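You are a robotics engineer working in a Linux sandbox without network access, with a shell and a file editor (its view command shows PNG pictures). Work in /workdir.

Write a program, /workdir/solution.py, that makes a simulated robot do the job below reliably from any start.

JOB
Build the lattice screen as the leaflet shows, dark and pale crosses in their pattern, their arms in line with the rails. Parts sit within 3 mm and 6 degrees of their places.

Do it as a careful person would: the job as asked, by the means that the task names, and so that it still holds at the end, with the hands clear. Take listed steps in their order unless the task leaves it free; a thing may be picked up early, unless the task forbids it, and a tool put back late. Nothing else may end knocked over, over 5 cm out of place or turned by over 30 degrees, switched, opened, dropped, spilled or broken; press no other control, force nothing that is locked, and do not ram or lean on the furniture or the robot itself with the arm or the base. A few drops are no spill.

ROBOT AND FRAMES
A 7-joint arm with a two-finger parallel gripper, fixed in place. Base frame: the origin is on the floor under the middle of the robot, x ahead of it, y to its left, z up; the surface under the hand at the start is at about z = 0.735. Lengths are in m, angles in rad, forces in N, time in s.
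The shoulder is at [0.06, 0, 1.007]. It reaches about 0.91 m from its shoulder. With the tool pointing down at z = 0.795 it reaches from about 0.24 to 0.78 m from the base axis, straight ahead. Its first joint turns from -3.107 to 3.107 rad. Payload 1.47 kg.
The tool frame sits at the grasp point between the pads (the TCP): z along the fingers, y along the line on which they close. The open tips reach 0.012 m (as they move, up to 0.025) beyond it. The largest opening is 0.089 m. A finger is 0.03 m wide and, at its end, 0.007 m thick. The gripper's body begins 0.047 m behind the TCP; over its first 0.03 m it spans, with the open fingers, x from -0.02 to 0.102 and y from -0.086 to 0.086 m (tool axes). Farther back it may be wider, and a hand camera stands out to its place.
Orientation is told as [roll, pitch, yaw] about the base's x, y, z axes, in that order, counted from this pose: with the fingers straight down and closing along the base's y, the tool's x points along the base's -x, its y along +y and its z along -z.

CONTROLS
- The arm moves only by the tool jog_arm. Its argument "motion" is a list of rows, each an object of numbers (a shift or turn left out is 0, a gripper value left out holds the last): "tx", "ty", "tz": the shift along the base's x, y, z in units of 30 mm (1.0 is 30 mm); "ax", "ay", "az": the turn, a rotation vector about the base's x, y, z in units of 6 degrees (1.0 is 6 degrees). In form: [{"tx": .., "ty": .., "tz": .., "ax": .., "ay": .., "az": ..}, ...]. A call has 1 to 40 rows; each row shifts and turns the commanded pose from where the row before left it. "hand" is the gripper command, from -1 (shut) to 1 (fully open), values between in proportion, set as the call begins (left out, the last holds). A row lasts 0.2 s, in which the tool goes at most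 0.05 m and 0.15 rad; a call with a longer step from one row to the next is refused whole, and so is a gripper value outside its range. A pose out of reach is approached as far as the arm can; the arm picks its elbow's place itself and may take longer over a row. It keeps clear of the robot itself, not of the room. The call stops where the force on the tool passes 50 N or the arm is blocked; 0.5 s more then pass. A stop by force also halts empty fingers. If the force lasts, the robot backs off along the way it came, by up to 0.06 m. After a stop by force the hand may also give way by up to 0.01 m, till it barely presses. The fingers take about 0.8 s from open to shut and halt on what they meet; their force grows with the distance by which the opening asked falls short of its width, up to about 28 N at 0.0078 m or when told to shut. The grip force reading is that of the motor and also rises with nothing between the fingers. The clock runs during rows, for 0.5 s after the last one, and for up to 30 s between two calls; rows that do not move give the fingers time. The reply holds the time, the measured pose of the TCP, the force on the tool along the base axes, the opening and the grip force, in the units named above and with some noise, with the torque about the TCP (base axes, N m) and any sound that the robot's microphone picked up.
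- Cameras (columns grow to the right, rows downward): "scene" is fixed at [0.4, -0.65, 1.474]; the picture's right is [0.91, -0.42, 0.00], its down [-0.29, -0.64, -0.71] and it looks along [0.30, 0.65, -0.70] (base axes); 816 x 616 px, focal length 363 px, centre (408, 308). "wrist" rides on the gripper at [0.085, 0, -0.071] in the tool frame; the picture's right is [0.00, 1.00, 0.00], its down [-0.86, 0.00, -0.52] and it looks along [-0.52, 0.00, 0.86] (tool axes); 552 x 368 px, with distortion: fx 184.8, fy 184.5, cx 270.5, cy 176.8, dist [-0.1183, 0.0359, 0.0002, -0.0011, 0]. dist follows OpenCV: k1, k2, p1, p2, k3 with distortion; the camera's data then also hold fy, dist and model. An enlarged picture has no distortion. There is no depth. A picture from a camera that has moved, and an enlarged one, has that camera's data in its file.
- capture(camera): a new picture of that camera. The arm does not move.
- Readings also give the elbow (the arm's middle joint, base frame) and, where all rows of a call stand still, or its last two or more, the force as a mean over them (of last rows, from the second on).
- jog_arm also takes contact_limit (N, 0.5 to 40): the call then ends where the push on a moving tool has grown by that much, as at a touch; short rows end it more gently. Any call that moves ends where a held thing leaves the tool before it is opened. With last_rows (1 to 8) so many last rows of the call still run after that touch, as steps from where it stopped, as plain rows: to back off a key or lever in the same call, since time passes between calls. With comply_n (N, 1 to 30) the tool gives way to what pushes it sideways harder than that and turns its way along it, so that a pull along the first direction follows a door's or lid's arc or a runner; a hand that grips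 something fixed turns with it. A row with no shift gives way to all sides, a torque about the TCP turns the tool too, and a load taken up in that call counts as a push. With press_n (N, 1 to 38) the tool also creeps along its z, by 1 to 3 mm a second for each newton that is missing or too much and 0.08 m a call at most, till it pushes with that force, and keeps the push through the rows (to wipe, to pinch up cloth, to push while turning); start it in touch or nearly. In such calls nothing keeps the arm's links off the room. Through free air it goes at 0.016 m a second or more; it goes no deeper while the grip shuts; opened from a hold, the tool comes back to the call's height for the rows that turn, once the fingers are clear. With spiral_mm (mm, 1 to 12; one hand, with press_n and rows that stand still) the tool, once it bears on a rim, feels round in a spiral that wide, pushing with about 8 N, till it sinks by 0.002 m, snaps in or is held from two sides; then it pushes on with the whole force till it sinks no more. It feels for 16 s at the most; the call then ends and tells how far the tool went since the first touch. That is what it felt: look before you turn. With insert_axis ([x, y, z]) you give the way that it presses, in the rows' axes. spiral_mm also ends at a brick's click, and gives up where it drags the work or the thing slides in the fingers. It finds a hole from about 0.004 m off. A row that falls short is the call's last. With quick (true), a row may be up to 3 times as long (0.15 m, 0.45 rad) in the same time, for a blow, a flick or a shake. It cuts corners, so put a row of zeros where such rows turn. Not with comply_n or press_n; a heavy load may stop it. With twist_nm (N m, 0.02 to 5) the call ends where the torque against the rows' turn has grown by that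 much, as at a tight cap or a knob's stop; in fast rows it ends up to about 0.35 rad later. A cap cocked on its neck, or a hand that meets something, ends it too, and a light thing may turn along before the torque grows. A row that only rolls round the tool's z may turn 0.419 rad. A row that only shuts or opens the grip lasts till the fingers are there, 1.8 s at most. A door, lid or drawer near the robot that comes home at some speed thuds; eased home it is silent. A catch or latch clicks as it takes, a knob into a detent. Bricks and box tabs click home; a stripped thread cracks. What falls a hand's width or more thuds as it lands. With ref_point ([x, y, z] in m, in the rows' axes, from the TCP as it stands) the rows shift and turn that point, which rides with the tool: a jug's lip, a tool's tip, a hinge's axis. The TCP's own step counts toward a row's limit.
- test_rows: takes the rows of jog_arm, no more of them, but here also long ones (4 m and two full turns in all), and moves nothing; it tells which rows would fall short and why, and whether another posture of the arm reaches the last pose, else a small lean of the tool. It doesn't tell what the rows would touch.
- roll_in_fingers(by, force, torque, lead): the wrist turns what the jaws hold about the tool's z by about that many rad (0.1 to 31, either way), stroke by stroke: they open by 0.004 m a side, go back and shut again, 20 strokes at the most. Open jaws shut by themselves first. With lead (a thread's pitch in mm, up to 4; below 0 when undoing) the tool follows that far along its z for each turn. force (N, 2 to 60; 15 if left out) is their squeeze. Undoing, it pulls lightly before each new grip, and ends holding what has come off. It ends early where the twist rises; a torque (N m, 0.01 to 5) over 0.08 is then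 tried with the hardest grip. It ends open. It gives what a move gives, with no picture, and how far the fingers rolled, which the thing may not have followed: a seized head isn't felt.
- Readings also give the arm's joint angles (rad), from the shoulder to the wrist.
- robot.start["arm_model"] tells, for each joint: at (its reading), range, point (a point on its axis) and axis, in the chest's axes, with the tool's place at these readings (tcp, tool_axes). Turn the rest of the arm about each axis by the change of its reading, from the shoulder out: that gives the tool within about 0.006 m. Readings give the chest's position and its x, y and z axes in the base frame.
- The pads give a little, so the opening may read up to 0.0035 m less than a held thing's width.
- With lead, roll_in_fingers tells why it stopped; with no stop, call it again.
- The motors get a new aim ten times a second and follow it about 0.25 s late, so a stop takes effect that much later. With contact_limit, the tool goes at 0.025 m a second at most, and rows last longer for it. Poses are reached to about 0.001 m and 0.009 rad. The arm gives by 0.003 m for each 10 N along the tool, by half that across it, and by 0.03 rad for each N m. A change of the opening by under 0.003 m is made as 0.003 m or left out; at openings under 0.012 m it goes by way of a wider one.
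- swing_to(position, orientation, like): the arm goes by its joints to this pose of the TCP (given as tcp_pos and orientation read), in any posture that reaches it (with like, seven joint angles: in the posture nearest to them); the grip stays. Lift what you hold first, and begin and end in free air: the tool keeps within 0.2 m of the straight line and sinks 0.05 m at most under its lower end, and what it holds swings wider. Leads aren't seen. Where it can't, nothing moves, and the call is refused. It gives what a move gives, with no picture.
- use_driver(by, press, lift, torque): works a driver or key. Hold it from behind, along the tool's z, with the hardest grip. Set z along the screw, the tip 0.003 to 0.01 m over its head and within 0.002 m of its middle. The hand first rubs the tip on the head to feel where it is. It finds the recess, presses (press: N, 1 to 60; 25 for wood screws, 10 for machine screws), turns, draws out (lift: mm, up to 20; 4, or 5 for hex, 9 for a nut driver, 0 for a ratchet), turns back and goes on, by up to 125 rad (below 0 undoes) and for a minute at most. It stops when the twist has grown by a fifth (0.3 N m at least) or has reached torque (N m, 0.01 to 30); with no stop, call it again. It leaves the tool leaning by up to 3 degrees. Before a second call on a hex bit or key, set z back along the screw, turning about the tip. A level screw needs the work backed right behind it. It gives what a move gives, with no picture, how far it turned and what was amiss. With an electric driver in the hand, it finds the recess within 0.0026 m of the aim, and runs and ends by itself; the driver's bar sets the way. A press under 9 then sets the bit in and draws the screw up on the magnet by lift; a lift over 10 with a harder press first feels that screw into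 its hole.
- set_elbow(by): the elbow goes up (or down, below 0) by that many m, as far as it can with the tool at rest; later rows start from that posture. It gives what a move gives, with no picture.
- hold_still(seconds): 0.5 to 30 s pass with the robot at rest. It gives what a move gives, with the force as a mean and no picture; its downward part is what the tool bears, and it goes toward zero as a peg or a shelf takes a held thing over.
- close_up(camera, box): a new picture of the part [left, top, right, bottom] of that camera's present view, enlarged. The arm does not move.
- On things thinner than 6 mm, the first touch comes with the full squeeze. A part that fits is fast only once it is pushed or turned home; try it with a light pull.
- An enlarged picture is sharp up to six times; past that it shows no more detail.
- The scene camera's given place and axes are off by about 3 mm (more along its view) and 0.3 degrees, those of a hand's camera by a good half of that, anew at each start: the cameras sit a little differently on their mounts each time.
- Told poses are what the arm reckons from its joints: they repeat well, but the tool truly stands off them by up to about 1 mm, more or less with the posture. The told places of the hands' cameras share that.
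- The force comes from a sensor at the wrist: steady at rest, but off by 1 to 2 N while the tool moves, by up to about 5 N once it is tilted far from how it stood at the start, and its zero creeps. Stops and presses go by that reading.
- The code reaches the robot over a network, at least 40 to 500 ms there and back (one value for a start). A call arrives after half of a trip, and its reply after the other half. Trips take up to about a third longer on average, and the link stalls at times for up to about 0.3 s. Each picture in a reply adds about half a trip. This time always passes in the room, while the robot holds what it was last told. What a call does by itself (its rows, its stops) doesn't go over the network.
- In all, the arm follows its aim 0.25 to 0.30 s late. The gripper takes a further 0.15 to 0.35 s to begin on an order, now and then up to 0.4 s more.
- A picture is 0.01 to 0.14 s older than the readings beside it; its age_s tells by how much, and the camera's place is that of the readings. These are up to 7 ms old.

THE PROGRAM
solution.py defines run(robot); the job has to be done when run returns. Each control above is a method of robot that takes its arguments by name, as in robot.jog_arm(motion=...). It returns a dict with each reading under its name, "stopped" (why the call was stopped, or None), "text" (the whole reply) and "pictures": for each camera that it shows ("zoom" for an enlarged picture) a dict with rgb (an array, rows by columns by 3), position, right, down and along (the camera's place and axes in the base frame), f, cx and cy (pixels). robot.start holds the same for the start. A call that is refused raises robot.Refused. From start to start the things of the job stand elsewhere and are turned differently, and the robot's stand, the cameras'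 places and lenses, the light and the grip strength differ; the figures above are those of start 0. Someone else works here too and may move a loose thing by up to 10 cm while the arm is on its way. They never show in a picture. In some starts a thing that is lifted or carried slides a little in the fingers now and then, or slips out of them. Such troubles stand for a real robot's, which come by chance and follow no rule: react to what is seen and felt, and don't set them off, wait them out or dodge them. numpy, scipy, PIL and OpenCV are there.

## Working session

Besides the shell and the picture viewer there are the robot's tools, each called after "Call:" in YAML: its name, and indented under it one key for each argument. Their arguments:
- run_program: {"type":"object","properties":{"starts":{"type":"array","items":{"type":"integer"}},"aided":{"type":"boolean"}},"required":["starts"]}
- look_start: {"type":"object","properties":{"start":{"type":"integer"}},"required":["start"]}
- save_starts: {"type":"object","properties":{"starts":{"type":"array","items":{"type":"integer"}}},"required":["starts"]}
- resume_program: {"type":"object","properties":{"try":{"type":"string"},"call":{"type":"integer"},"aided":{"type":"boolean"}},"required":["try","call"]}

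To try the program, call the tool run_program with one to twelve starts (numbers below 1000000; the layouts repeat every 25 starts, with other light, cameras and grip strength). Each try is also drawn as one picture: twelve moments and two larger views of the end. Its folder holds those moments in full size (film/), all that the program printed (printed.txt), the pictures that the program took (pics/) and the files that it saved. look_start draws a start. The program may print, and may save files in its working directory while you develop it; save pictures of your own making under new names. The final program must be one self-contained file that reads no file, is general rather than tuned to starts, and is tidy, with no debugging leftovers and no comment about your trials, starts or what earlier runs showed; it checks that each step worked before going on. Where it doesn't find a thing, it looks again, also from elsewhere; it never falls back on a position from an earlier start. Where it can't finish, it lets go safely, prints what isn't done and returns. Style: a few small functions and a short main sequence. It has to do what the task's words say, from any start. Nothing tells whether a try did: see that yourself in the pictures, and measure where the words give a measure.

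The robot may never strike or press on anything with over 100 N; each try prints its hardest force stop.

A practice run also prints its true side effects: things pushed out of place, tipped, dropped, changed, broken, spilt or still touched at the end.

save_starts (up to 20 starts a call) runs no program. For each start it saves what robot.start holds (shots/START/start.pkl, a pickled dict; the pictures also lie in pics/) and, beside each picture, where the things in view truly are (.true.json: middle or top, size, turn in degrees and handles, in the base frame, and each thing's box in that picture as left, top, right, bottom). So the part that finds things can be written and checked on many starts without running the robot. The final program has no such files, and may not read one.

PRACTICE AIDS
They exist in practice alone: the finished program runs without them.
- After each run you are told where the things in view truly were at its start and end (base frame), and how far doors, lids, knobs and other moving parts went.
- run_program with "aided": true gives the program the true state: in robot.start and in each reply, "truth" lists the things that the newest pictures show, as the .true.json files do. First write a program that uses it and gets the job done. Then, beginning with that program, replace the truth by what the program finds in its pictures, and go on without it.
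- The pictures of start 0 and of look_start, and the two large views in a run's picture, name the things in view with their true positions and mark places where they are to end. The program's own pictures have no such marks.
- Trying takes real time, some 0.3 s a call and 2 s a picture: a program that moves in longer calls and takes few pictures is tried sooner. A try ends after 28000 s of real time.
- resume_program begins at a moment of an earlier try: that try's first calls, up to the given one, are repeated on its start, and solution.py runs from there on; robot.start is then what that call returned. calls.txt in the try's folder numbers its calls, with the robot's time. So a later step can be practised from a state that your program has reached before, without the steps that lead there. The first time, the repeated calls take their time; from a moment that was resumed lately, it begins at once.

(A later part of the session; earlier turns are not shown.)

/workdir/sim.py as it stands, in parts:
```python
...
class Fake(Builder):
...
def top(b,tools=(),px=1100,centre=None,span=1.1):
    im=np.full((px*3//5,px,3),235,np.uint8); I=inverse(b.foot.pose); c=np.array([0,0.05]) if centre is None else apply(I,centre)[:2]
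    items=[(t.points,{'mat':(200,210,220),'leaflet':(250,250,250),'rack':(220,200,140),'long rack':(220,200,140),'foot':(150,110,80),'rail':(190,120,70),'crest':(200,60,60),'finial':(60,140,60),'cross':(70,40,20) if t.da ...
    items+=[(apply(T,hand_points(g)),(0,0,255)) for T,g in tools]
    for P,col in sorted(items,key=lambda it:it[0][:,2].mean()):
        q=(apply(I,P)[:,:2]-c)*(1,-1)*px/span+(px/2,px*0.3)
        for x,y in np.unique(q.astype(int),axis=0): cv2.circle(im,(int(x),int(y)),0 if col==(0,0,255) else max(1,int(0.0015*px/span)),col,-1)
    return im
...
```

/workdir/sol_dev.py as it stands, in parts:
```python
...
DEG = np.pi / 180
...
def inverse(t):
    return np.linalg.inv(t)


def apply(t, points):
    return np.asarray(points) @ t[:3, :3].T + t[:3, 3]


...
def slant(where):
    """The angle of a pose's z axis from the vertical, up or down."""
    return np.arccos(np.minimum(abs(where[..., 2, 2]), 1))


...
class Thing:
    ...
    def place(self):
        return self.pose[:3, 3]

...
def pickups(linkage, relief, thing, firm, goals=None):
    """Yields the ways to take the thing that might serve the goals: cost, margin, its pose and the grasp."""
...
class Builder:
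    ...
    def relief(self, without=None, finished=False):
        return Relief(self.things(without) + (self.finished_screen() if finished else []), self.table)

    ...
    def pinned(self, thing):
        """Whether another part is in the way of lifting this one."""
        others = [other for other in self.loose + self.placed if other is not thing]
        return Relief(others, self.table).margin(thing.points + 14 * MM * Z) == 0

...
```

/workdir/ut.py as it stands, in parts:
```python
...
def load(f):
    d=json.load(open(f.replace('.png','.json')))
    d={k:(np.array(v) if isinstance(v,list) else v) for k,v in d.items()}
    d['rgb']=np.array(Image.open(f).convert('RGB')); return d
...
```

```bash
cd /workdir; cat src/c_arm.py; cat src/d_find.py
```

```text
# ---------------------------------------------------------------- arm

class Linkage:
    """The arm's kinematics, with the elbow up, the wrist bent down and as little swivel as may be."""

    MAST = (-0.115, 0.164)      # the upright pole on the robot's pedestal

    def __init__(self, start):
        model = start["arm_model"]
        chest = frame(start["chest position"], *start["chest axes"])
        self.at, self.range = np.array(model["at"]), np.array(model["range"])
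        self.points = apply(chest, model["point"])
        self.axes = unit(np.array(model["axis"]) @ chest[:3, :3].T)
        self.tool = chest @ frame(model["tcp"], *model["tool_axes"])
        self.shoulder = self.points[0]

    def forward(self, angles):
        """Tool poses, and the points and axes of the joints, for rows of joint angles."""
        link, points, axes = pose(np.zeros((len(angles), 3))), [], []
        for point, axis, turn in zip(self.points, self.axes, (angles - self.at).T):
            points.append(link[:, :3, :3] @ point + link[:, :3, 3])
            axes.append(link[:, :3, :3] @ axis)
            link = link @ pose(point, turn[:, None] * axis) @ pose(-point)
        return link @ self.tool, np.stack(points, 1), np.stack(axes, 1)

    def solve(self, tools):
        """Joint angles for tool poses, and whether each lies well within reach."""
        place = tools[:, :3, 3] - 0.2 * tools[:, :3, 2] - self.shoulder
        azimuth = np.arctan2(place[:, 1], place[:, 0])
        angles = np.tile([0, 0.3, 0, 1.6, 0, 1.3, 0], (len(tools), 1))
        angles[:, 0] = azimuth
        angles[:, 6] = azimuth - np.arctan2(tools[:, 1, 0] + tools[:, 0, 1], tools[:, 0, 0] - tools[:, 1, 1])
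        ease = np.array([0, 0, 2e-5, 0, 4e-6, 0, 0])
        for _ in range(14):
            reached, points, axes = self.forward(angles)
            turn = Rotation.from_matrix(tools[:, :3, :3] @ reached[:, :3, :3].transpose(0, 2, 1))
            error = np.c_[tools[:, :3, 3] - reached[:, :3, 3], 0.3 * turn.as_rotvec()]
            slopes = np.dstack([np.cross(axes, reached[:, None, :3, 3] - points), 0.3 * axes])
            step = np.linalg.solve(slopes @ slopes.transpose(0, 2, 1) + np.diag(ease + 1e-5),
                                   slopes @ error[..., None] - (ease * angles)[..., None])[..., 0]
            angles += step / np.maximum(1, abs(step).max(axis=1, keepdims=True) / 0.5)
            angles[:, 3] = np.maximum(angles[:, 3], 0.45)
        angles[:, 6] = (angles[:, 6] + np.pi) % (2 * np.pi) - np.pi
        within = (angles > self.range[:, 0] + 0.06) & (angles < self.range[:, 1] - 0.06)
        within[:, [2, 4]] &= abs(angles[:, [2, 4]]) < (0.7, 2)
        within[:, 5] &= angles[:, 5] > 0.1
        links = np.linspace(points[:, [0, 3]], points[:, [3, 5]], 20)
        clear = (np.linalg.norm(links[..., :2] - self.MAST, axis=-1) > (0.138, 0.125)).all(axis=(0, 2))
        return angles, within.all(axis=1) & clear & (np.linalg.norm(error, axis=1) < MM)


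def portions(poses, most):
    return np.array_split(np.array(poses), -(-len(poses) // most))


class Mishap(Exception):
    """Something is not as it was thought to be; the robot has to look again."""


class Arm:
    """Moves the robot and takes pictures with its hand camera."""

    def __init__(self, robot):
        self.robot, self.linkage = robot, Linkage(robot.start)
        self.read(robot.start)
        self.aim = self.tool

    def read(self, reply):
        self.reply, self.gap = reply, reply["finger_gap"]
        turn = Rotation.from_euler("xyz", reply["orientation"]).as_rotvec()
        self.tool = pose(reply["tcp_pos"], turn) @ DOWN
        note("   ", reply["clock"], reply["tcp_pos"], reply["orientation"], "F", reply["force"], "gap", self.gap, "j", reply["joint angles"][2], reply["joint angles"][6], reply["stopped"])

    def follow(self, poses, **options):
        """Goes through the poses, one to a row; tells whether nothing stopped the arm."""
        poses = [step for a, b in zip([self.aim, *poses], poses) for step in between(a, b, 48 * MM, 0.145)]
        for chunk in portions(poses, 40):
            steps = [difference(a, b) for a, b in zip([self.aim, *chunk], chunk)]
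            rows = [dict(zip(("tx", "ty", "tz", "ax", "ay", "az"),
                             np.r_[shift / 0.03, turn / (6 * DEG)].tolist())) for shift, turn in steps]
            self.read(self.robot.jog_arm(motion=rows, **options))
            if self.reply["stopped"]:
                self.aim = self.tool
                return False
            self.aim = chunk[-1]
        return True

    def glide(self, target, pace=20 * MM, rest=1, **options):
        """Goes straight to the target by pace metres a row; tells whether nothing stopped it."""
        return self.follow(between(self.aim, target, pace, 0.1) + [target] * rest, **options)

    def reached(self, target):
        return near(self.tool, target, 2 * MM, 1.2 * DEG)

    def move(self, target, **options):
        """Goes straight to the target through free air, and makes sure that it is there."""
        for _ in range(3):
            if not self.glide(target, **options):
                break
            if self.reached(target):
                return
            self.aim = self.tool
        raise Mishap(f"the arm did not reach its aim: {self.reply['stopped']}")

    def swing(self, target):
        """Goes by the joints to the target, in the posture that the plans count on."""
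        turn = Rotation.from_matrix((target @ inverse(DOWN))[:3, :3])
        with suppress(self.robot.Refused):
            self.read(self.robot.swing_to(position=target[:3, 3].tolist(), orientation=turn.as_euler("xyz").tolist(),
                                          like=self.linkage.solve(target[None])[0][0].tolist()))
            self.aim = target if self.reached(target) else self.tool
            note("swung", (np.concatenate(difference(target, self.tool)) * 1000).round(1))

    def straighten(self, is_free):
        """Undoes the swivel that the elbow takes on in long moves, if the hand's way is free."""
        now = np.array(self.reply["joint angles"])
        (plain,), (possible,) = self.linkage.solve(self.aim[None])
        beside_mast = max(now[0], plain[0]) > 1.6
        if possible and abs(now - plain).max() > (0.1 if beside_mast else 0.4):
            way = self.linkage.forward(np.linspace(now, plain, 30))[0]
            note("swivel", (now - plain).round(2), plain.round(2), round(np.ptp(way[:, :3, 3], axis=0).max(), 3), is_free(way))
            if is_free(way):
                self.swing(self.aim)

    def grip(self, gap):
        hand = float(np.clip(gap / 0.0444 - 1, -1, 1))
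        self.follow([self.aim], hand=hand)

    def picture(self, box):
        return View.taken(self.robot.close_up(camera="wrist", box=box)["pictures"]["zoom"], self.gap)

    def picture_of(self, points):
        """An enlarged picture that shows as many of the points as it can."""
        local = apply(inverse(self.tool @ WRIST_CAMERA), points)
        flat = local[:, :2] / np.maximum(local[:, 2:], 0.02)
        flat /= np.maximum(1, np.linalg.norm(flat, axis=1, keepdims=True) / 1.5)
        square = (flat ** 2).sum(axis=1, keepdims=True)
        pixels = (270.5, 176.8) + 184.7 * flat * (1 - 0.118 * square + 0.036 * square ** 2)
        size = np.array([552, 368])
        half = size / 2 * np.clip(((np.ptp(pixels, axis=0) + 12) / size).max(), 0.17, 0.85)
        middle = np.clip((pixels.min(axis=0) + pixels.max(axis=0)) / 2, half + 1, size - half - 1)
        return self.picture(np.r_[middle - half, middle + half].tolist())


# ---------------------------------------------------------------- finding things

TABLE, MAT = 0.735, 0.744
LYING = pose(turn=90 * DEG * X)


def attitudes(step, tilts=(0,), spins=(0,), span=360):
    """Poses spun about their own z axis, tilted, and then turned about the vertical; in degrees."""
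    return np.array([pose(turn=turn * Z) @ pose(turn=tilt * X) @ pose(turn=spin * Z)
                     for turn, tilt, spin in grid(range(0, span, step), tilts, spins) * DEG])


# How things may rest on a flat top, or lean on something: kind, height of the middle in mm, and poses.
RESTS = [("cross", 34, attitudes(22, span=180)), ("cross", 10, attitudes(10, [90], span=180)),
         ("finial", 22, attitudes(360)), ("finial", 10, attitudes(15, [90])),
         ("crest", 24, attitudes(6, span=180)), ("crest", 7, attitudes(8, [90])),
         ("rail", 9, attitudes(3, span=180)), ("rail", 13, attitudes(3, [90], span=180)),
         ("foot", 25, attitudes(3, span=180))]
LEANS = [("cross", 17, attitudes(12, (70, 88), (-35, 0, 35))), ("cross", 28, attitudes(20, (22, 45), (0, 60, 120))),
         ("finial", 16, attitudes(15, (35, 65, 115))), ("crest", 16, attitudes(10, (30, 65, 115, 180))),
         ("rail", 15, attitudes(3, [30]))]
GUESSES = {"cross": 60, "finial": 30, "crest": 25, "rail": 30, "foot": 8}
SURE = {"cross": 0.26, "finial": 0.34, "crest": 0.45, "rail": 0.58, "foot": 0.25}


def scan(view, rests, wanted):
    """Slides sketches of resting things over one picture; gives (rating, kind, pose) of the best."""
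    block, border = 48, 160
    view = view.plumb(MAT + 0.02, MM)
    answers = np.pad(view.answers(2), ((0, 0), (border, border + block), (border, border + block)))
    height, width = np.array(answers.shape[1:]) // 2
    phases = answers[:, :2 * height, :2 * width].reshape(8, height, 2, width, 2).transpose(2, 4, 0, 1, 3)
    windows = np.lib.stride_tricks.sliding_window_view(phases.copy(), (block // 2,) * 2, axis=(3, 4))
    eye, found = view.camera[:3, 3], []
    corners = [(x, y) for x, y in grid(*(np.arange(0, size, block) for size in view.free.shape[::-1]))
               if view.free[y:y + block, x:x + block].max() > 1]
    for kind, lift, leans in rests:
        depth = eye[2] - MAT - lift * MM
        for corner in corners:
            middle = apply(view.camera, np.r_[(np.add(corner, block / 2) - view.centre) / view.f, 1] * depth)
            if not wanted(middle):
                continue
            pixels, directions = sketched(view, SHAPES[kind], nudged(leans, middle))
            x, y = np.clip(pixels - block // 2 + border, 0,
                           (2 * width - block - 1, 2 * height - block - 1)).transpose(2, 0, 1)
            ratings = windows[y % 2, x % 2, directions, y // 2, x // 2].sum(axis=1, dtype=np.int16)
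            k, row, column = np.unravel_index(ratings.argmax(), ratings.shape)
            shift = np.array([2 * column - block / 2, block / 2 - 2 * row, 0]) * depth / view.f
            found.append((ratings.max() / 100 / Shape.SAMPLES, kind, nudged(leans[k], middle + shift), eye))
    return found


@dataclass(eq=False)
class Thing:
    kind: str
    pose: np.ndarray
    support: float = 1.0
    dark: bool = False
    moves: int = 0
    balks: tuple = ()       # the tool poses at which the fingers met something on their way to it

    @property
    def shape(self):
        return SHAPES[self.kind]

    @property
    def place(self):
        return self.pose[:3, 3]

    @property
    def points(self):
        return apply(self.pose, self.shape.points)

    @property
    def sureness(self):
        """Above 1 where the pictures bear the thing out."""
        return self.support / SURE[self.kind]

    def overlaps(self, other):
        if np.linalg.norm(self.place - other.place) > self.shape.size + other.shape.size:
            return False
        inside = other.shape.contains(apply(inverse(other.pose) @ self.pose, self.shape.filling))
        return inside.sum() > 0.12 * min(len(self.shape.filling), len(other.shape.filling))

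    def tone(self, views):
        """How bright the thing's middle looks."""
        points = apply(self.pose, lattice(-4 * MM * np.ones(3), 4 * MM * np.ones(3), 2 * MM))
        return np.median([np.median(sample(view.rgb, view.project(points))[:, 1])
                          for view in best_views(views, self.kind, self.pose)])


def best_views(views, kind, where, count=5):
    """The views that show most of the thing, and largest."""
    points = apply(where, SHAPES[kind].skin[::5])
    shares = [view.sees(points).mean() for view in views]
    order = np.argsort([-share ** 2 * view.scale(where[:3, 3]) for share, view in zip(shares, views)])
    return [views[i] for i in order if shares[i] > 0.5][:count]


def settle(kind, where, views):
    """Fits a thing to the pictures; a row of holes may at first be matched one hole off."""
    slides = (0, -50, 50) if kind in ("rail", "foot") else (0,)
    return max((Thing(kind, *match(kind, where @ pose(slide * MM * X), views)) for slide in slides),
               key=lambda thing: thing.support)


def confirm(kind, where, eye, views):
    """Follows up a guess from one picture in all those that show the place."""
    shape, views = SHAPES[kind], best_views(views, kind, where)
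    if not views:
        return Thing(kind, where, 0)
    sight = (where[:3, 3] - eye) / (where[2, 3] - eye[2])
    poses = nudged(where, np.outer(np.arange(-12, 40, 2) * MM, sight))
    where = poses[rate(shape, poses, views, 2 * MM).argmax()]
    thing = settle(kind, climb(shape, where, views, 3 * MM, 7 * MM / shape.size)[0], views)
    if kind in ("cross", "finial") and 0.75 < thing.sureness < 1.3:
        # Its middle may be right while it leans some other way.
        poses = pose(thing.place, Rotation.random(2000, random_state=0).as_rotvec())
        tumbled = settle(kind, poses[rate(shape, poses, views, 2 * MM).argmax()], views)
        return tumbled if tumbled.support > thing.support + 0.02 else thing
    return thing


def search(views, kinds, wanted, known=(), rests=RESTS):
    """The things of these kinds that the pictures show at wanted places besides the known ones, surest first."""
    rests = [rest for rest in rests if rest[0] in kinds]
    guesses = sorted((guess for view in views for guess in scan(view, rests, wanted)), key=lambda g: -g[0])
    tried, candidates, found = {kind: [] for kind in kinds}, [], []
    for _, kind, where, eye in guesses:
        if len(tried[kind]) == GUESSES[kind] or any(map(Thing(kind, where).overlaps, known)):
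            continue
        if not any(np.linalg.norm(other[:2, 3] - where[:2, 3]) < 12 * MM
                   and (abs((other[:3, :3] * where[:3, :3]).sum(axis=0))[[0, 2]] > 0.9).all()
                   for other in tried[kind]):
            tried[kind].append(where)
            candidates.append(confirm(kind, where, eye, views))
    for thing in sorted(candidates, key=lambda thing: -thing.sureness):
        if thing.sureness > 1 and not any(map(thing.overlaps, [*known, *found])):
            found.append(thing)
    return found


def locate_held(thing, tool, view, firm):
    """Fits a held thing to the picture; it may have slid down between the pads, and turned there."""
    turn = (0.7, 3, 0.7) if firm and thing.kind in ("rail", "crest") else 3
    reaches = (3, 2, 1.5, 1, 0.7, 0.7) if firm else (6, 5, 4, 3, 2, 1.5, 1, 0.7, 0.7)
    play = 18 if firm else 90
    stayed = match(thing.kind, thing.pose, [view], 0.6, turn, tool, reaches, play=play)
    across = tool[:3, 1]
    trials = grid(np.arange(-4, 21, 4) * MM, np.arange(-15, 16, 5) * DEG)
    slides = nudged(thing.pose, trials[:, :1] * (across * across[2] - Z), trials[:, 1:] * across)
    slid, _ = max((fit(thing.shape, where, [view], (1, 1, 3), turn, tool, reaches) for where in slides),
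                  key=lambda result: result[1])
    slid = match(thing.kind, slid, [view], (2, 1, 2), turn, tool, reaches, play=play)
    note("held", thing.kind, *[(round(s, 2), (tool[:3, :3].T @ difference(thing.pose, w)[0] / MM).round(1), (tool[:3, :3].T @ difference(thing.pose, w)[1] / DEG).round(1)) for w, s in (stayed, slid)], "SLID" * int(slid[1] > stayed[1] + 0.05))
    return slid if slid[1] > stayed[1] + 0.05 else stayed
```

View /workdir/runs/020_start183/film.png

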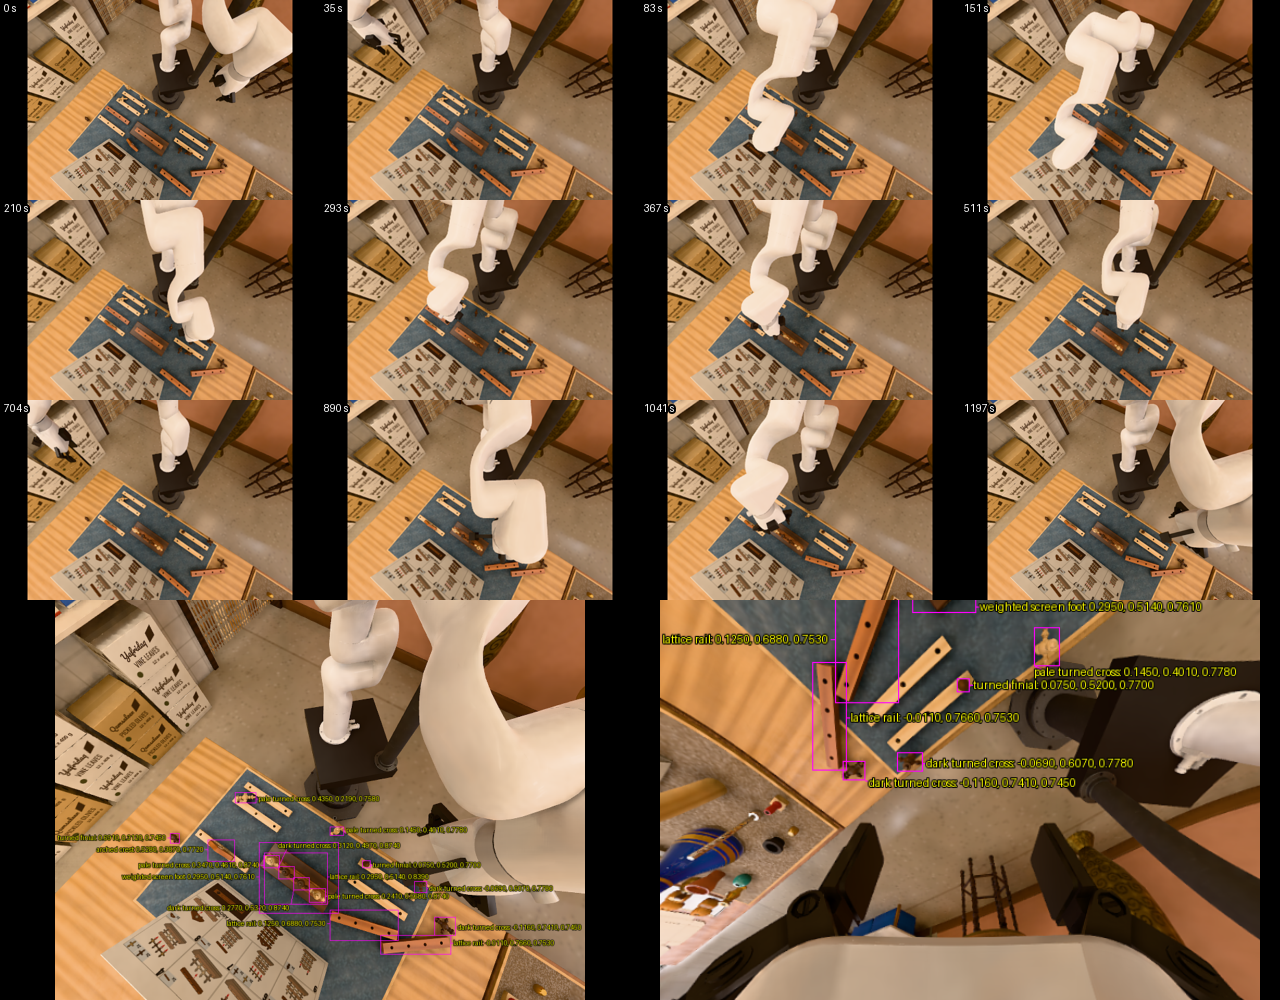

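```bash
cd /workdir; cat > t_183.py <<'EOF'
import sim
from sim import *
sim.layout=lambda s: pickle.load(open(sys.argv[1],'rb'))
b=Fake(8)
n=int(sys.argv[2])
for slot in b.slots[:n]: slot.part=Thing(slot.kind,slot.pose,1,slot.dark)
for t in b.loose: print(t.kind,t.dark,t.place.round(3),apply(inverse(b.foot.pose),t.place).round(3), round(slant(t.pose)/DEG), 'pinned',b.pinned(t))
for t in b.loose:
    if t.kind!='rail': continue
    rel=b.relief(without=t)
    P=list(itertools.islice(pickups(b.linkage,rel,t,False),300))
    print(t.place.round(3),len(P),[(round(c,2),round(m*1000),w.firm,w.rolled) for c,m,_,w in P[:12]])
    print('firm',len(list(pickups(b.linkage,rel,t,True))))
cv2.imwrite('m.png',top(b)[...,::-1])
EOF
python t_183.py runs/020_start183/lay166.pkl 9; grep -n "PICK\|MISHAP\|CARRY" runs/020_start183/log.txt | cut -c1-200
```

```text
cross True [-0.115  0.74   0.746] [-0.45  -0.131 -0.024] 90 pinned False
finial False [0.69  0.311 0.745] [ 0.422  0.137 -0.024] 88 pinned False
cross False [0.145 0.4   0.778] [-0.026 -0.186  0.009] 0 pinned False
cross False [0.434 0.218 0.759] [ 0.307 -0.11  -0.01 ] 75 pinned False
cross True [-0.068  0.607  0.778] [-0.323 -0.191  0.009] 0 pinned False
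rail False [-0.01   0.766  0.753] [-0.395 -0.038 -0.016] 5 pinned True
crest False [0.528 0.386 0.773] [0.254 0.075 0.003] 0 pinned False
finial False [0.076 0.519 0.77 ] [-0.159 -0.151  0.001] 1 pinned False
rail False [0.126 0.688 0.754] [-0.243  0.003 -0.016] 1 pinned True
[-0.01   0.766  0.753] 78 [(np.float64(3.68), 2, False, True), (np.float64(3.68), 2, False, True), (np.float64(3.89), 4, False, True), (np.float64(3.89), 4, False, True), (np.float64(4.02), 2, False, True), (np.float64(4.02), 2, False, True), (np.float64(4.03), 2, False, True), (np.float64(4.03), 2, False, True), (np.float64(4.08), 8, False, True), (np.float64(4.08), 8, False, True), (np.float64(4.12), 2, False, True), (np.float64(4.12), 2, False, True)]
firm 0
[0.126 0.688 0.754] 300 [(np.float64(0.16), 4, True, False), (np.float64(0.16), 4, True, False), (np.float64(0.36), 8, True, False), (np.float64(0.36), 8, True, False), (np.float64(1.09), 4, True, False), (np.float64(1.09), 4, True, False), (np.float64(1.23), 4, True, False), (np.float64(1.42), 4, True, False), (np.float64(1.6), 4, False, False), (np.float64(1.6), 4, False, False), (np.float64(1.6), 2, False, False), (np.float64(1.6), 2, False, False)]
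firm 8
94:90 CARRY crest [0.403 0.532 0.768] 48 True
95:90 PICK crest False [0.4034 0.5322 0.7683] firm True rolled False cost -0.77 0.014 0.026000000000000002 slant 0
123:97 CARRY finial [0.282 0.676 0.766] 216 True
124:97 PICK finial False [0.2825 0.6756 0.7662] firm True rolled False cost -0.33 0.02 0.034 slant 0
154:103 PICK cross True [0.1466 0.4792 0.7782] firm True rolled False cost -0.33 0.0203 0.034 slant 0
185:110 PICK cross False [0.2837 0.3464 0.7782] firm True rolled False cost -0.33 0.0203 0.034 slant 0
213:116 PICK cross False [0.3864 0.1488 0.7782] firm True rolled False cost -0.33 0.0203 0.034 slant 0
243:122 PICK cross True [0.22   0.3692 0.7782] firm True rolled False cost -0.33 0.0203 0.034 slant 0
294:131 PICK rail False [0.4818 0.3259 0.7536] firm True rolled False cost 0.33 0.026 0.038 slant 1
344:136 PICK cross False [0.2988 0.2419 0.7782] firm True rolled False cost -0.33 0.0203 0.034 slant 0
388:144 PICK cross True [0.0762 0.6432 0.7782] firm True rolled False cost -0.33 0.0203 0.034 slant 0
419:151 PICK cross True [0.1214 0.6148 0.7782] firm True rolled False cost -0.33 0.0203 0.034 slant 0
447:157 PICK cross False [0.4988 0.1765 0.7782] firm True rolled False cost -0.33 0.0203 0.034 slant 0
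500:177 CARRY rail [0.187 0.775 0.754] 36 True
501:177 PICK rail False [0.1868 0.7751 0.7541] firm False rolled True cost 3.3 0.026 0.04 slant 9
517:180 MISHAP the arm was stopped: stopped in row 5: the held thing left the tool; the commanded pose is now the measured one 
602:217 CARRY rail [0.195 0.773 0.754] 36 True
603:217 PICK rail False [0.195  0.7731 0.7538] firm False rolled True cost 3.3 0.026 0.04 slant 9
629:222 PICK rail False [0.1272 0.6841 0.7535] firm True rolled False cost 0.33 0.026 0.038 slant 1
646:224 MISHAP the arm was stopped: stopped in row 6: the held thing left the tool; the commanded pose is now the measured one 
731:252 PICK rail False [0.1326 0.7061 0.754 ] firm True rolled False cost 0.33 0.026 0.038 slant 2
745:253 MISHAP the arm was stopped: stopped in row 9: the held thing left the tool; the commanded pose is now the measured one 
828:281 CARRY rail [0.126 0.687 0.754] 36 False
829:282 CARRY rail [-0.01   0.766  0.753] 28 False
830:283 CARRY rail [0.126 0.687 0.754] 498 False
831:283 CARRY rail [-0.01   0.766  0.753] 306 False
832:284 CARRY cross [-0.115  0.74   0.746] 262 False
833:284 MISHAP no rail can be taken 
914:294 CARRY rail [0.126 0.687 0.754] 36 False
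915:294 CARRY rail [-0.011  0.766  0.753] 28 False
916:295 CARRY rail [0.126 0.687 0.754] 504 False
917:296 CARRY rail [-0.011  0.766  0.753] 306 False
918:297 CARRY cross [-0.115  0.74   0.746] 262 False
919:297 MISHAP no rail can be taken 
1000:307 CARRY rail [0.126 0.688 0.754] 36 False
1001:308 CARRY rail [-0.01   0.766  0.753] 28 False
1002:309 CARRY rail [0.126 0.688 0.754] 498 False
1003:310 CARRY rail [-0.01   0.766  0.753] 306 False
1004:311 CARRY cross [-0.115  0.74   0.746] 262 False
1005:311 MISHAP no rail can be taken 
```

```bash
cd /workdir; sed -n '501,518p;629,647p;731,746p' runs/020_start183/log.txt | cut -c1-220; echo; for d in runs/01[5-9]_* runs/020_*; do [ -f $d/log.txt ] && awk -v d=$d '/ PICK /{n++; last=$3" firm="$9" "$10" "$11" "$12; k=n} /left the tool/ && /MISHAP/{s=s" [#"k" "last"]"} END{print d, n" picks", s}' $d/log.txt; done
```

```text
177 PICK rail False [0.1868 0.7751 0.7541] firm False rolled True cost 3.3 0.026 0.04 slant 9
177     627.1 [0.2329, 0.4842, 0.9699] [0.007, -0.349, 0.438] F [-0.3, -0.1, -0.2] gap 0.0399 j 0.26 -2.049 None
177     630.4 [0.1473, 0.6893, 0.8783] [0.181, -0.153, -0.354] F [-0.6, 0.2, 0.1] gap 0.0395 j 0.152 -1.134 None
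177     633.2 [0.228, 0.713, 0.8335] [0.162, -0.005, -0.812] F [-0.4, 0.1, 0.4] gap 0.0395 j 0.11 -0.878 None
177     634.0 [0.2278, 0.7131, 0.8339] [0.162, -0.005, -0.812] F [-0.4, 0.0, 0.3] gap 0.0395 j 0.11 -0.878 None
178 refine rail 0.86 [ 0.5  0.5 -0.2] [ 2.8 -1.9  0.2] fit081
178     635.1 [0.2293, 0.7127, 0.8122] [0.221, 0.007, -0.811] F [-0.3, 0.0, 0.2] gap 0.0399 j 0.094 -0.836 None
178     637.5 [0.2344, 0.7179, 0.7778] [0.221, 0.007, -0.811] F [-0.4, -0.1, 0.3] gap 0.0399 j 0.091 -0.838 None
178 refine rail 0.79 [-0.3 -0.4 -0.2] [-2.9  2.9  0. ] fit082
178     638.8 [0.2355, 0.7194, 0.7785] [0.147, 0.005, -0.812] F [-0.5, 0.1, 0.1] gap 0.0399 j 0.12 -0.89 None
178     640.8 [0.2357, 0.7191, 0.7731] [0.148, 0.005, -0.812] F [-0.4, -0.1, 0.2] gap 0.0395 j 0.119 -0.89 None
178     642.0 [0.2355, 0.7198, 0.7749] [0.148, 0.007, -0.812] F [-0.9, 0.1, 3.0] gap 0.0262 j 0.12 -0.89 None
178     643.5 [0.2358, 0.7193, 0.796] [0.149, 0.005, -0.812] F [-0.4, 0.6, 0.2] gap 0.0262 j 0.122 -0.894 None
179 held rail ((0.89), ([ 0.5,  0.6, -0.4]), ([ 1.7, -0.5,  0.7])) ((0.94), ([ 0.7,  0.6, -0.9]), ([ 1.7, -0.2,  0.7])) 
179 fit083
180     646.5 [0.2292, 0.7109, 0.8263] [0.133, -0.005, -0.719] F [-0.2, 0.1, -0.1] gap 0.0 j 0.15 -0.979 stopped in row 5: the held thing left the tool; the commanded pose is now the measured one
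180 MISHAP the arm was stopped: stopped in row 5: the held thing left the tool; the commanded pose is now the measured one 
180     648.7 [0.2293, 0.711, 0.8364] [0.129, -0.005, -0.721] F [-0.5, -0.1, 0.2] gap 0.0 j 0.152 -0.983 None
222 PICK rail False [0.1272 0.6841 0.7535] firm True rolled False cost 0.33 0.026 0.038 slant 1
222     796.1 [0.198, 0.6593, 0.8203] [0.073, 0.002, -0.26] F [-0.7, 0.1, 0.1] gap 0.0369 j 0.391 -1.335 None
222     799.2 [0.1735, 0.6681, 0.8675] [0.028, 0.049, -1.307] F [-0.7, -0.1, 0.2] gap 0.0369 j 0.234 -0.333 None
222     802.0 [0.1443, 0.6773, 0.8631] [-0.018, 0.023, -2.59] F [-0.6, -0.1, -0.1] gap 0.0369 j 0.019 0.908 None
222     804.8 [0.1251, 0.6836, 0.8296] [-0.012, 0.004, 2.88] F [-0.8, 0.1, 0.2] gap 0.0369 j -0.106 1.698 None
222     805.6 [0.1252, 0.6837, 0.83] [-0.012, 0.004, 2.88] F [-0.8, 0.2, 0.3] gap 0.0369 j -0.106 1.698 None
223 refine rail 0.92 [ 0.4 -0.2 -0. ] [-0.3 -0.1 -0. ] fit103
223     806.8 [0.1252, 0.6841, 0.809] [-0.012, 0.004, 2.88] F [-0.4, 0.4, 0.4] gap 0.0369 j -0.105 1.698 None
223     807.6 [0.1278, 0.6835, 0.8107] [-0.003, 0.003, 2.88] F [-1.0, 0.2, 0.3] gap 0.0369 j -0.103 1.695 None
223     809.9 [0.1278, 0.6836, 0.7757] [-0.003, 0.003, 2.88] F [-0.8, 0.1, 0.6] gap 0.0369 j -0.099 1.693 None
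223 refine rail 0.92 [ 0.1 -0.1 -0.1] [-0.4  0.2  0. ] fit104
223     811.1 [0.1279, 0.6836, 0.7759] [-0.003, 0.003, 2.88] F [-1.0, 0.1, 0.6] gap 0.0369 j -0.099 1.693 None
223     812.5 [0.1279, 0.6837, 0.7757] [0.005, 0.003, 2.88] F [-1.0, 0.2, 0.6] gap 0.0258 j -0.098 1.693 None
223     813.9 [0.1275, 0.6833, 0.7978] [0.005, 0.005, 2.88] F [-1.0, 0.2, -0.4] gap 0.0258 j -0.099 1.695 None
223 held rail ((0.86), ([-0.1,  0.1,  0.4]), ([ 0. , -0.2, -0. ])) ((0.87), ([-0.1,  0.1,  0.5]), ([ 0. , -0.2, -0. ])) 
223 fit105
224     816.8 [0.1278, 0.6832, 0.9494] [0.005, 0.005, 2.882] F [-0.7, -0.1, 0.3] gap 0.0 j -0.094 1.709 stopped in row 6: the held thing left the tool; the commanded pose is now the measured one
224 MISHAP the arm was stopped: stopped in row 6: the held thing left the tool; the commanded pose is now the measured one 
224     819.0 [0.1276, 0.6829, 0.9591] [0.005, 0.003, 2.882] F [-0.4, 0.0, 0.2] gap 0.0 j -0.093 1.71 None
252 PICK rail False [0.1326 0.7061 0.754 ] firm True rolled False cost 0.33 0.026 0.038 slant 2
252     918.0 [0.0042, 0.527, 1.0196] [0.003, 0.002, -3.041] F [-0.3, 0.0, 0.5] gap 0.038 j 0.056 1.583 None
252     921.5 [0.1319, 0.7038, 0.8307] [-0.026, -0.003, 3.044] F [-0.6, 0.2, 0.2] gap 0.038 j -0.007 1.562 None
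252     922.3 [0.1319, 0.7038, 0.831] [-0.028, -0.003, 3.044] F [-0.7, 0.3, 0.1] gap 0.038 j -0.007 1.562 None
252 refine rail 0.91 [ 0.7  0.3 -0.3] [-0.5 -0.5 -0.2] fit120
252     923.5 [0.133, 0.7055, 0.811] [-0.019, 0.005, 3.044] F [-0.5, 0.1, -0.1] gap 0.038 j -0.01 1.566 None
252     925.9 [0.1324, 0.7063, 0.7754] [-0.019, 0.005, 3.044] F [-0.5, 0.0, 0.3] gap 0.038 j -0.01 1.566 None
252 refine rail 0.92 [-0.  -0.1 -0.4] [-0.5  0.3 -0. ] fit121
252     927.0 [0.1323, 0.7065, 0.7751] [-0.011, 0.003, 3.033] F [-0.6, 0.2, 0.1] gap 0.038 j -0.01 1.574 None
252     928.2 [0.1324, 0.7065, 0.7751] [-0.01, 0.004, 3.044] F [-0.3, 0.4, 0.6] gap 0.0258 j -0.009 1.566 None
252     929.6 [0.1326, 0.7064, 0.7972] [-0.01, 0.004, 3.044] F [-0.5, 0.0, 0.0] gap 0.0258 j -0.009 1.566 None
253 held rail ((0.89), ([-0.4,  0.3,  0.3]), ([ 0. , -0.1, -0. ])) ((0.89), ([-0.4,  0.3,  0.4]), ([-0. , -0.1, -0. ])) 
253 fit122
253     933.1 [0.1494, 0.6602, 0.9667] [-0.003, 0.003, 2.649] F [-0.9, -0.2, 0.6] gap 0.0 j -0.073 1.909 stopped in row 9: the held thing left the tool; the commanded pose is now the measured one
253 MISHAP the arm was stopped: stopped in row 9: the held thing left the tool; the commanded pose is now the measured one 
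253     935.3 [0.1492, 0.6599, 0.9765] [-0.002, 0.003, 2.649] F [-0.5, 0.5, 0.1] gap 0.0 j -0.073 1.909 None

runs/015_start10 18 picks 
runs/015_start25 23 picks 
runs/015_start31 21 picks 
runs/015_start33 26 picks 
runs/015_start34 23 picks 
runs/015_start36 20 picks 
runs/016_start51 21 picks 
runs/016_start52 22 picks 
runs/016_start53 23 picks 
runs/016_start54 22 picks 
runs/016_start55 24 picks 
runs/016_start57 21 picks 
runs/017_start55 24 picks 
runs/017_start56 23 picks 
runs/017_start58  picks 
runs/017_start59 22 picks 
runs/017_start60 21 picks 
runs/017_start61 19 picks 
runs/019_start106 21 picks 
runs/019_start108 29 picks 
runs/019_start58 32 picks  [#16 cross firm=False rolled False cost] [#24 rail firm=True rolled False cost]
runs/019_start76 22 picks  [#5 rail firm=True rolled False cost]
runs/019_start77 22 picks 
runs/019_start78 24 picks 
runs/020_start108 30 picks  [#12 rail firm=False rolled True cost] [#14 rail firm=True rolled False cost] [#20 cross firm=False rolled False cost]
runs/020_start183 15 picks  [#12 rail firm=False rolled True cost] [#14 rail firm=True rolled False cost] [#15 rail firm=firm True rolled False]
runs/020_start79 22 picks 
runs/020_start82 21 picks 
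runs/020_start84 22 picks 
runs/020_start85 20 picks 
```

```bash
cd /workdir; cat src/a_geometry.py
```

```text
"""Builds the lattice screen of the leaflet from the loose parts on the table.

Parts are found by matching their outlines in pictures of the hand camera. Poses
are 4x4 matrices in the robot's base frame; lengths are in metres.
"""
import copy
import functools
import itertools
from contextlib import suppress
from dataclasses import dataclass

import cv2
import numpy as np
from scipy.spatial.transform import Rotation

MM = 0.001
DEG = np.pi / 180
X, Y, Z = np.eye(3)


# ---------------------------------------------------------------- poses

def unit(v):
    return v / (np.linalg.norm(v, axis=-1, keepdims=True) + 1e-12)


def pose(place=(0, 0, 0), turn=(0, 0, 0)):
    """Poses from places and rotation vectors; takes arrays of them as well."""
    place, turn = np.broadcast_arrays(np.asarray(place, float), np.asarray(turn, float))
    result = np.zeros(place.shape[:-1] + (4, 4))
    matrices = Rotation.from_rotvec(turn.reshape(-1, 3).copy()).as_matrix()
    result[..., :3, :3] = matrices.reshape(place.shape[:-1] + (3, 3))
    result[..., :3, 3] = place
    result[..., 3, 3] = 1
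    return result


def frame(place, x, y, z):
    result = np.eye(4)
    result[:3] = np.column_stack([x, y, z, place])
    return result


def inverse(t):
    return np.linalg.inv(t)


def apply(t, points):
    return np.asarray(points) @ t[:3, :3].T + t[:3, 3]


def nudged(t, shift=(0, 0, 0), turn=(0, 0, 0)):
    """The pose shifted, and turned about its own origin, along the outer axes."""
    result = pose(shift, turn) @ np.where(np.arange(4) < 3, t, np.eye(4))
    result[..., :3, 3] += t[..., :3, 3]
    return result


def difference(a, b):
    """Shift and rotation vector that take pose a to pose b."""
    return b[:3, 3] - a[:3, 3], Rotation.from_matrix(b[:3, :3] @ a[:3, :3].T).as_rotvec()


def between(a, b, pace, turning):
    """Evenly spaced poses that lead from a to b, at most pace metres and turning radians apart."""
    shift, turn = difference(a, b)
    count = int(max(np.linalg.norm(shift) / pace, np.linalg.norm(turn) / turning)) + 1
    shares = np.arange(1, count + 1)[:, None] / count
    return list(nudged(a, shares * shift, shares * turn))


def near(a, b, distance, angle):
    shift, turn = difference(a, b)
    return np.linalg.norm(shift) < distance and np.linalg.norm(turn) < angle


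def grid(*axes):
    return np.stack(np.meshgrid(*axes, indexing="ij"), -1).reshape(-1, len(axes))


def lattice(low, high, step):
    """Points that fill a box from wall to wall, at most step apart."""
    return grid(*(np.linspace(a, b, int(np.ceil((b - a) / step)) + 1) for a, b in zip(low, high)))


def backed(tool, distance):
    return tool @ pose(-distance * Z)


def slant(where):
    """The angle of a pose's z axis from the vertical, up or down."""
    return np.arccos(np.minimum(abs(where[..., 2, 2]), 1))


# ---------------------------------------------------------------- shapes

def line_samples(a, b, face1, face2, sharp, step):
    """Rows of point, tangent, the normals of both faces, and whether it is a crease."""
    count = max(1, round(np.linalg.norm(b - a) / step))
    along = (np.arange(count) + 0.5)[:, None] / count
    rest = np.tile(np.r_[unit(b - a), face1, face2, sharp], (count, 1))
    return np.hstack([a + along * (b - a), rest])


def marks(ring, face):
    """Samples of a line that is drawn on a face; they show as long as the face does."""
    return [line_samples(a, b, face, 0 * face, 1, 1.5 * MM) for a, b in zip(ring, ring[1:])]


class Lathe:
    """A turned body; its profile lists (height, radius) in mm from bottom to top."""

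    def __init__(self, profile, place=np.eye(4), facets=36):
        self.place = place
        self.height, self.radius = np.array(profile, float).T * MM
        z = np.r_[self.height[0], self.height, self.height[-1]]
        r = np.r_[0, self.radius, 0]
        slopes = unit(np.c_[np.diff(z), -np.diff(r)])
        half = np.pi / facets
        rows = []
        for angle in np.arange(facets) * 2 * half:
            before, out, middle, after = (np.array([np.cos(a), np.sin(a), 0]) for a in
                                          (angle - half, angle, angle + half, angle + 2 * half))
            for i in range(1, len(z) - 1):
                below, above = (s[0] * middle + s[1] * Z for s in slopes[i - 1:i + 1])
                rows.append(line_samples(r[i] * out + z[i] * Z, r[i] * after + z[i] * Z,
                                         below, above, below @ above < 0.8, 2 * MM))
                if i < len(z) - 2 and slopes[i, 0] > 0.1:
                    rows.append(line_samples(r[i] * out + z[i] * Z, r[i + 1] * out + z[i + 1] * Z,
                                             slopes[i, 0] * before + slopes[i, 1] * Z, above, 0, MM))
        self.edges = np.vstack(rows)

    def contains(self, p):
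        radius = np.interp(p[..., 2], self.height, self.radius, left=0, right=0)
        return np.hypot(p[..., 0], p[..., 1]) < radius - 0.25 * MM


class Slab:
    """A board with a flat bottom, holes and an inlay; top and inlay list (x, height) in mm."""

    def __init__(self, top, bottom, thickness, holes=(), bore=8.5, inlay=()):
        self.place = np.eye(4)
        self.x, self.top = np.array(top, float).T * MM
        self.bottom, self.half = bottom * MM, thickness * MM / 2
        corners = np.c_[np.r_[self.x[0], self.x, self.x[-1]], np.zeros(len(self.x) + 2),
                        np.r_[self.bottom, self.top, self.bottom]]
        following = np.roll(corners, -1, axis=0)
        normals = np.cross(unit(following - corners), Y)
        rows = []
        for i, (a, b) in enumerate(zip(corners, following)):
            rows.append(line_samples(a - self.half * Y, a + self.half * Y, normals[i - 1], normals[i],
                                     normals[i - 1] @ normals[i] < 0.8, 2 * MM))
            for side in (-Y, Y):
                rows.append(line_samples(a + self.half * side, b + self.half * side,
                                         normals[i], side, 1, 2 * MM))
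        angles = np.linspace(0, 2 * np.pi, 25)
        rim = np.c_[np.cos(angles), np.sin(angles), 0 * angles] * bore * MM / 2
        for x, (z, face) in itertools.product(holes, ((self.top[0], Z), (self.bottom, -Z))):
            rows += marks(rim + (x * MM, 0, z), face)
        for side in (-1, 1):    # with so short a normal, the inlay doesn't count at grazing sights
            rows += marks(np.array([(x * MM, side * self.half, z * MM) for x, z in inlay]), 0.03 * side * Y)
        self.edges = np.vstack(rows)

    def contains(self, p):
        top = np.interp(p[..., 0], self.x, self.top, left=-1, right=-1)
        skin = 0.25 * MM
        return ((abs(p[..., 1]) < self.half - skin) & (abs(p[..., 0]) < self.x[-1] - skin)
                & (p[..., 2] > self.bottom + skin) & (p[..., 2] < top - skin))


class Shape:
    """A rigid part made of lathes and slabs, with the edges that a camera can see of it."""

    SIGHTS = unit(np.random.default_rng(0).normal(size=(700, 3)))
    SAMPLES = 72

    def __init__(self, *bodies):
        self.bodies = [(body, inverse(body.place)) for body in bodies]
        rows = []
        for body in bodies:
            edges = body.edges.copy()
            edges[:, :12] = (edges[:, :12].reshape(-1, 4, 3) @ body.place[:3, :3].T).reshape(-1, 12)
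            edges[:, :3] += body.place[:3, 3]
            rows.append(edges)
        edges = np.vstack(rows)
        self.edges = edges[~self.contains(edges[:, :3])]
        self.size = np.linalg.norm(self.edges[:, :3], axis=1).max()
        self.low, self.high = self.edges[:, :3].min(axis=0), self.edges[:, :3].max(axis=0)
        points = lattice(self.low + 0.3 * MM, self.high - 0.3 * MM, 3 * MM)
        self.filling = points[self.contains(points)]
        cells = np.round(self.edges[:, :3] / (1.5 * MM))
        self.skin = self.edges[np.unique(cells, axis=0, return_index=True)[1], :3]
        self.points = np.vstack([self.filling, self.skin])
        self.sketches = np.full((len(self.SIGHTS), self.SAMPLES, 6), np.nan, np.float32)

    def contains(self, points):
        return np.any([body.contains(apply(back, points)) for body, back in self.bodies], axis=0)

    def outline(self, eye, creases=True):
        """Points and tangents of the edges in sight of the eye, in the part's frame."""
        sight = unit(eye - self.edges[:, :3])
        first, second = (np.einsum("ij,ij->i", self.edges[:, k:k + 3], sight) > 0.01 for k in (6, 9))
        shown = (first != second) | (first & second & (self.edges[:, 12] > 0) & creases)
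        edges, sight = self.edges[shown], sight[shown]
        steps = np.r_[1:12:1.0, 12:40:2.0, 40:80:4.0] * MM
        hidden = self.contains(edges[:, None, :3] + sight[:, None] * steps[:, None]).any(axis=1)
        return edges[~hidden, :6]

    def sketch(self, sights):
        """A few outline samples for each direction of sight, worked out when first needed."""
        nearest = np.argmax(sights @ self.SIGHTS.T, axis=1)
        for i in np.unique(nearest[np.isnan(self.sketches[nearest, 0, 0])]):
            edges = self.outline(self.SIGHTS[i] * 0.3, creases=False)
            self.sketches[i] = edges[np.random.default_rng(i).permutation(len(edges))[
                np.arange(self.SAMPLES) % len(edges)]]
        return self.sketches[nearest]


def bar(length, width, height, holes=(), bore=8.5, lift=0):
    top = [(-length / 2, height / 2 + lift), (length / 2, height / 2 + lift)]
    return Slab(top, lift - height / 2, width, holes, bore)


def mirrored(half):
    return [(-a, b) for a, b in reversed(half) if a] + list(half)


def peg(foot):
    return [(foot, 2.6), (foot + 2, 3.95), (foot + 8, 3.95)]


SPINDLE = [(0, 10.15), (3.6, 9.8), (7.8, 7.7), (11, 4.05), (15.5, 6.9), (20, 4.35), (23, 8), (26, 8),
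           (26.001, 3.95), (32, 3.95), (34, 2.6)]
ARMS = [(9, 4), (12, 2.9), (17, 5.7), (21.5, 2.9), (24, 3.9)]
GABLE = [(0, 24), (12.5, 16.2), (27.6, 9.7), (41.5, 3.2), (50, -6.2)]
STAR = [(r * np.cos(k * np.pi / 8), 2 + r * np.sin(k * np.pi / 8)) for k, r in zip(range(17), [11.3, 8.7] * 9)]
BUD = [(-13.999, 9), (-11, 9), (-7.5, 4.2), (-2.5, 8.8), (0, 9.5), (6, 10.15), (9, 8.95), (15.5, 4.7), (22, 1.5)]
HOLES = {"rail": (-75, -25, 25, 75), "rack": (-80, 0, 80), "long rack": (-95, -25, 25, 95)}
SHAPES = {
    "cross": Shape(Lathe(mirrored(SPINDLE)), Lathe(mirrored(ARMS), pose(turn=90 * DEG * Y))),
    "arms": Shape(*(Lathe(ARMS, pose(turn=side * 90 * DEG * Y)) for side in (-1, 1))),
    "finial": Shape(Lathe(peg(-22) + BUD)),
    "crest": Shape(Slab(mirrored(GABLE), -16, 14, inlay=STAR),
                   *(Lathe(peg(-24), pose((x * MM, 0, 0))) for x in (-25, 25))),
    "rail": Shape(bar(200, 26, 18, HOLES["rail"])),
    "rack": Shape(bar(200, 24, 12, HOLES["rack"], 9.5)),
    "long rack": Shape(bar(220, 24, 12, HOLES["long rack"], 9.5)),
    "foot": Shape(bar(248, 88.5, 15, lift=-16.5), bar(200, 26, 18, HOLES["rail"])),
    "mat": Shape(bar(780, 560, 2, lift=-1)),
    "leaflet": Shape(bar(424, 300, 4)),
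}


# ---------------------------------------------------------------- hand

DOWN = frame((0, 0, 0), -X, Y, -Z)
WRIST_CAMERA = frame((0.085, 0, -0.071), Y, (-0.856, 0, -0.517), (-0.517, 0, 0.856))


def fingertip(gap):
    """How far the fingers reach beyond the grasp point at this opening."""
    return np.sqrt(0.055 ** 2 - (gap / 2 - 0.009) ** 2) - 0.030


def hand_boxes(gap):
    """Boxes that enclose the hand, as low and high bounds along the tool's axes."""
    g, t = gap / 2 / MM, fingertip(gap) / MM
    finger = [(-15, 15, g, g + 7, t - 14, t), (-15, 15, g, g + 12, t - 40, t - 12),
              (-12, 12, g, g + 22, t - 52, t - 34), (-12, 12, g, g + 35, t - 72, t - 48),
              (-12, 12, 30, max(g + 42, 72), -100, -47)]
    other = [(x0, x1, -y1, -y0, z0, z1) for x0, x1, y0, y1, z0, z1 in finger]
    body = [(-24, 24, -56, 56, -90, -47), (-42, 42, -52, 52, -190, -85), (-62, -30, -25, 25, -150, -85)]
    camera = [(68, 104, -16, 16, -100, -60), (30, 85, -7, 7, -135, -80)]
    return np.reshape(finger + other + body + camera, (-1, 3, 2)) * MM


@functools.cache
def hand_points(gap):
    """Points on the walls of the hand's boxes, closer together on the fingers."""
    walls = []
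    for box in hand_boxes(gap):
        points = lattice(*box.T, 6 * MM if box[2, 1] > -30 * MM else 11 * MM)
        walls.append(points[np.isclose(points[..., None], box).any(axis=(1, 2))])
    return np.vstack(walls)
```

```bash
cd /workdir; grep -H "MISHAP" runs/0[01][0-9]_*/log.txt runs/020_*/log.txt | sed 's/log.txt:[0-9]* MISHAP//; s/runs\///; s/; the commanded.*//' | cut -c1-130 | tail -70; grep -c SLID runs/01[5-9]*/log.txt runs/020*/log.txt | tr '\n' ' ' | sed 's/runs\///g; s/\/log.txt//g'
```

```text
012_start10/ no rail can be taken
012_start10/ no rail can be taken
012_start10/ no rail can be taken
012_start2/ the cross is not in the fingers
012_start2/ the arm did not reach its aim: stopped in row 2: the arm was blocked (arm near the robot's body)
012_start2/ the arm did not reach its aim: stopped in row 3: the arm was blocked (arm near the robot's body)
012_start3/ the fingers met something at the rail
012_start5/ the arm was stopped: stopped in row 28: the arm was blocked (arm near the robot's body)
012_start5/ the arm was stopped: stopped in row 26: the arm was blocked (arm near the robot's body)
012_start5/ the fingers met something at the cross
012_start5/ the arm did not reach its aim: None
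012_start5/ the arm did not reach its aim: None
012_start5/ the arm did not reach its aim: None
013_start10/ experiment
013_start10/ the crest does not go in
013_start10/ the arm is held up on its way
013_start10/ the fingers met something at the cross
013_start10/ the rail is not where it was
013_start10/ the rail is not where it was
013_start10/ the rail is not where it was
013_start8/ the finial does not go in
014_start10/ experiment
014_start10/ the finial lies badly in the fingers
014_start10/ no finial can be taken
014_start10/ no finial can be taken
014_start10/ no finial can be taken
014_start25/ no crest can be taken
014_start25/ no crest can be taken
014_start25/ no crest can be taken
014_start25/ no crest can be taken
014_start28/ no crest can be taken
014_start28/ no crest can be taken
014_start28/ no crest can be taken
014_start28/ no crest can be taken
014_start31/ the crest lies badly in the fingers
014_start31/ the crest lies badly in the fingers
014_start31/ no crest can be taken
014_start31/ no crest can be taken
014_start36/ no crest can be taken
014_start36/ no crest can be taken
014_start36/ no crest can be taken
014_start36/ no crest can be taken
015_start10/ experiment 
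015_start10/ no crest can be taken 
015_start10/ no crest can be taken 
015_start10/ no crest can be taken 
015_start10/ no crest can be taken 
017_start58/ there is no free way 
017_start58/ there is no free way 
017_start58/ there is no free way 
017_start58/ there is no free way 
019_start108/ the cross lies badly in the fingers 
019_start108/ the fingers met something at the finial 
019_start108/ the fingers met something at the finial 
019_start108/ the fingers met something at the finial 
019_start108/ the fingers met something at the finial 
019_start58/ the arm was stopped: stopped in row 4: the held thing left the tool
019_start58/ the arm did not reach its aim: stopped in row 4: the held thing left the tool
019_start58/ the fingers met something at the finial 
019_start58/ the fingers met something at the finial 
019_start76/ the arm was stopped: stopped in row 4: the held thing left the tool
020_start108/ the arm did not reach its aim: stopped in row 4: the held thing left the tool
020_start108/ the arm did not reach its aim: stopped in row 4: the held thing left the tool
020_start108/ the arm did not reach its aim: stopped in row 4: the held thing left the tool
020_start183/ the arm was stopped: stopped in row 5: the held thing left the tool
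020_start183/ the arm was stopped: stopped in row 6: the held thing left the tool
020_start183/ the arm was stopped: stopped in row 9: the held thing left the tool
020_start183/ no rail can be taken 
020_start183/ no rail can be taken 
020_start183/ no rail can be taken 
015_start10:0 015_start25:0 015_start31:1 015_start33:3 015_start34:1 015_start36:3 016_start51:2 016_start52:1 016_start53:1 016_start54:2 016_start55:0 016_start57:0 017_start55:1 017_start56:1 017_start58:0 017_start59:3 017_start60:0 017_start61:0 019_start106:1 019_start108:4 019_start58:3 019_start76:6 019_start77:0 019_start78:2 020_start108:2 020_start183:2 020_start79:0 020_start82:0 020_start84:2 020_start85:0 
```

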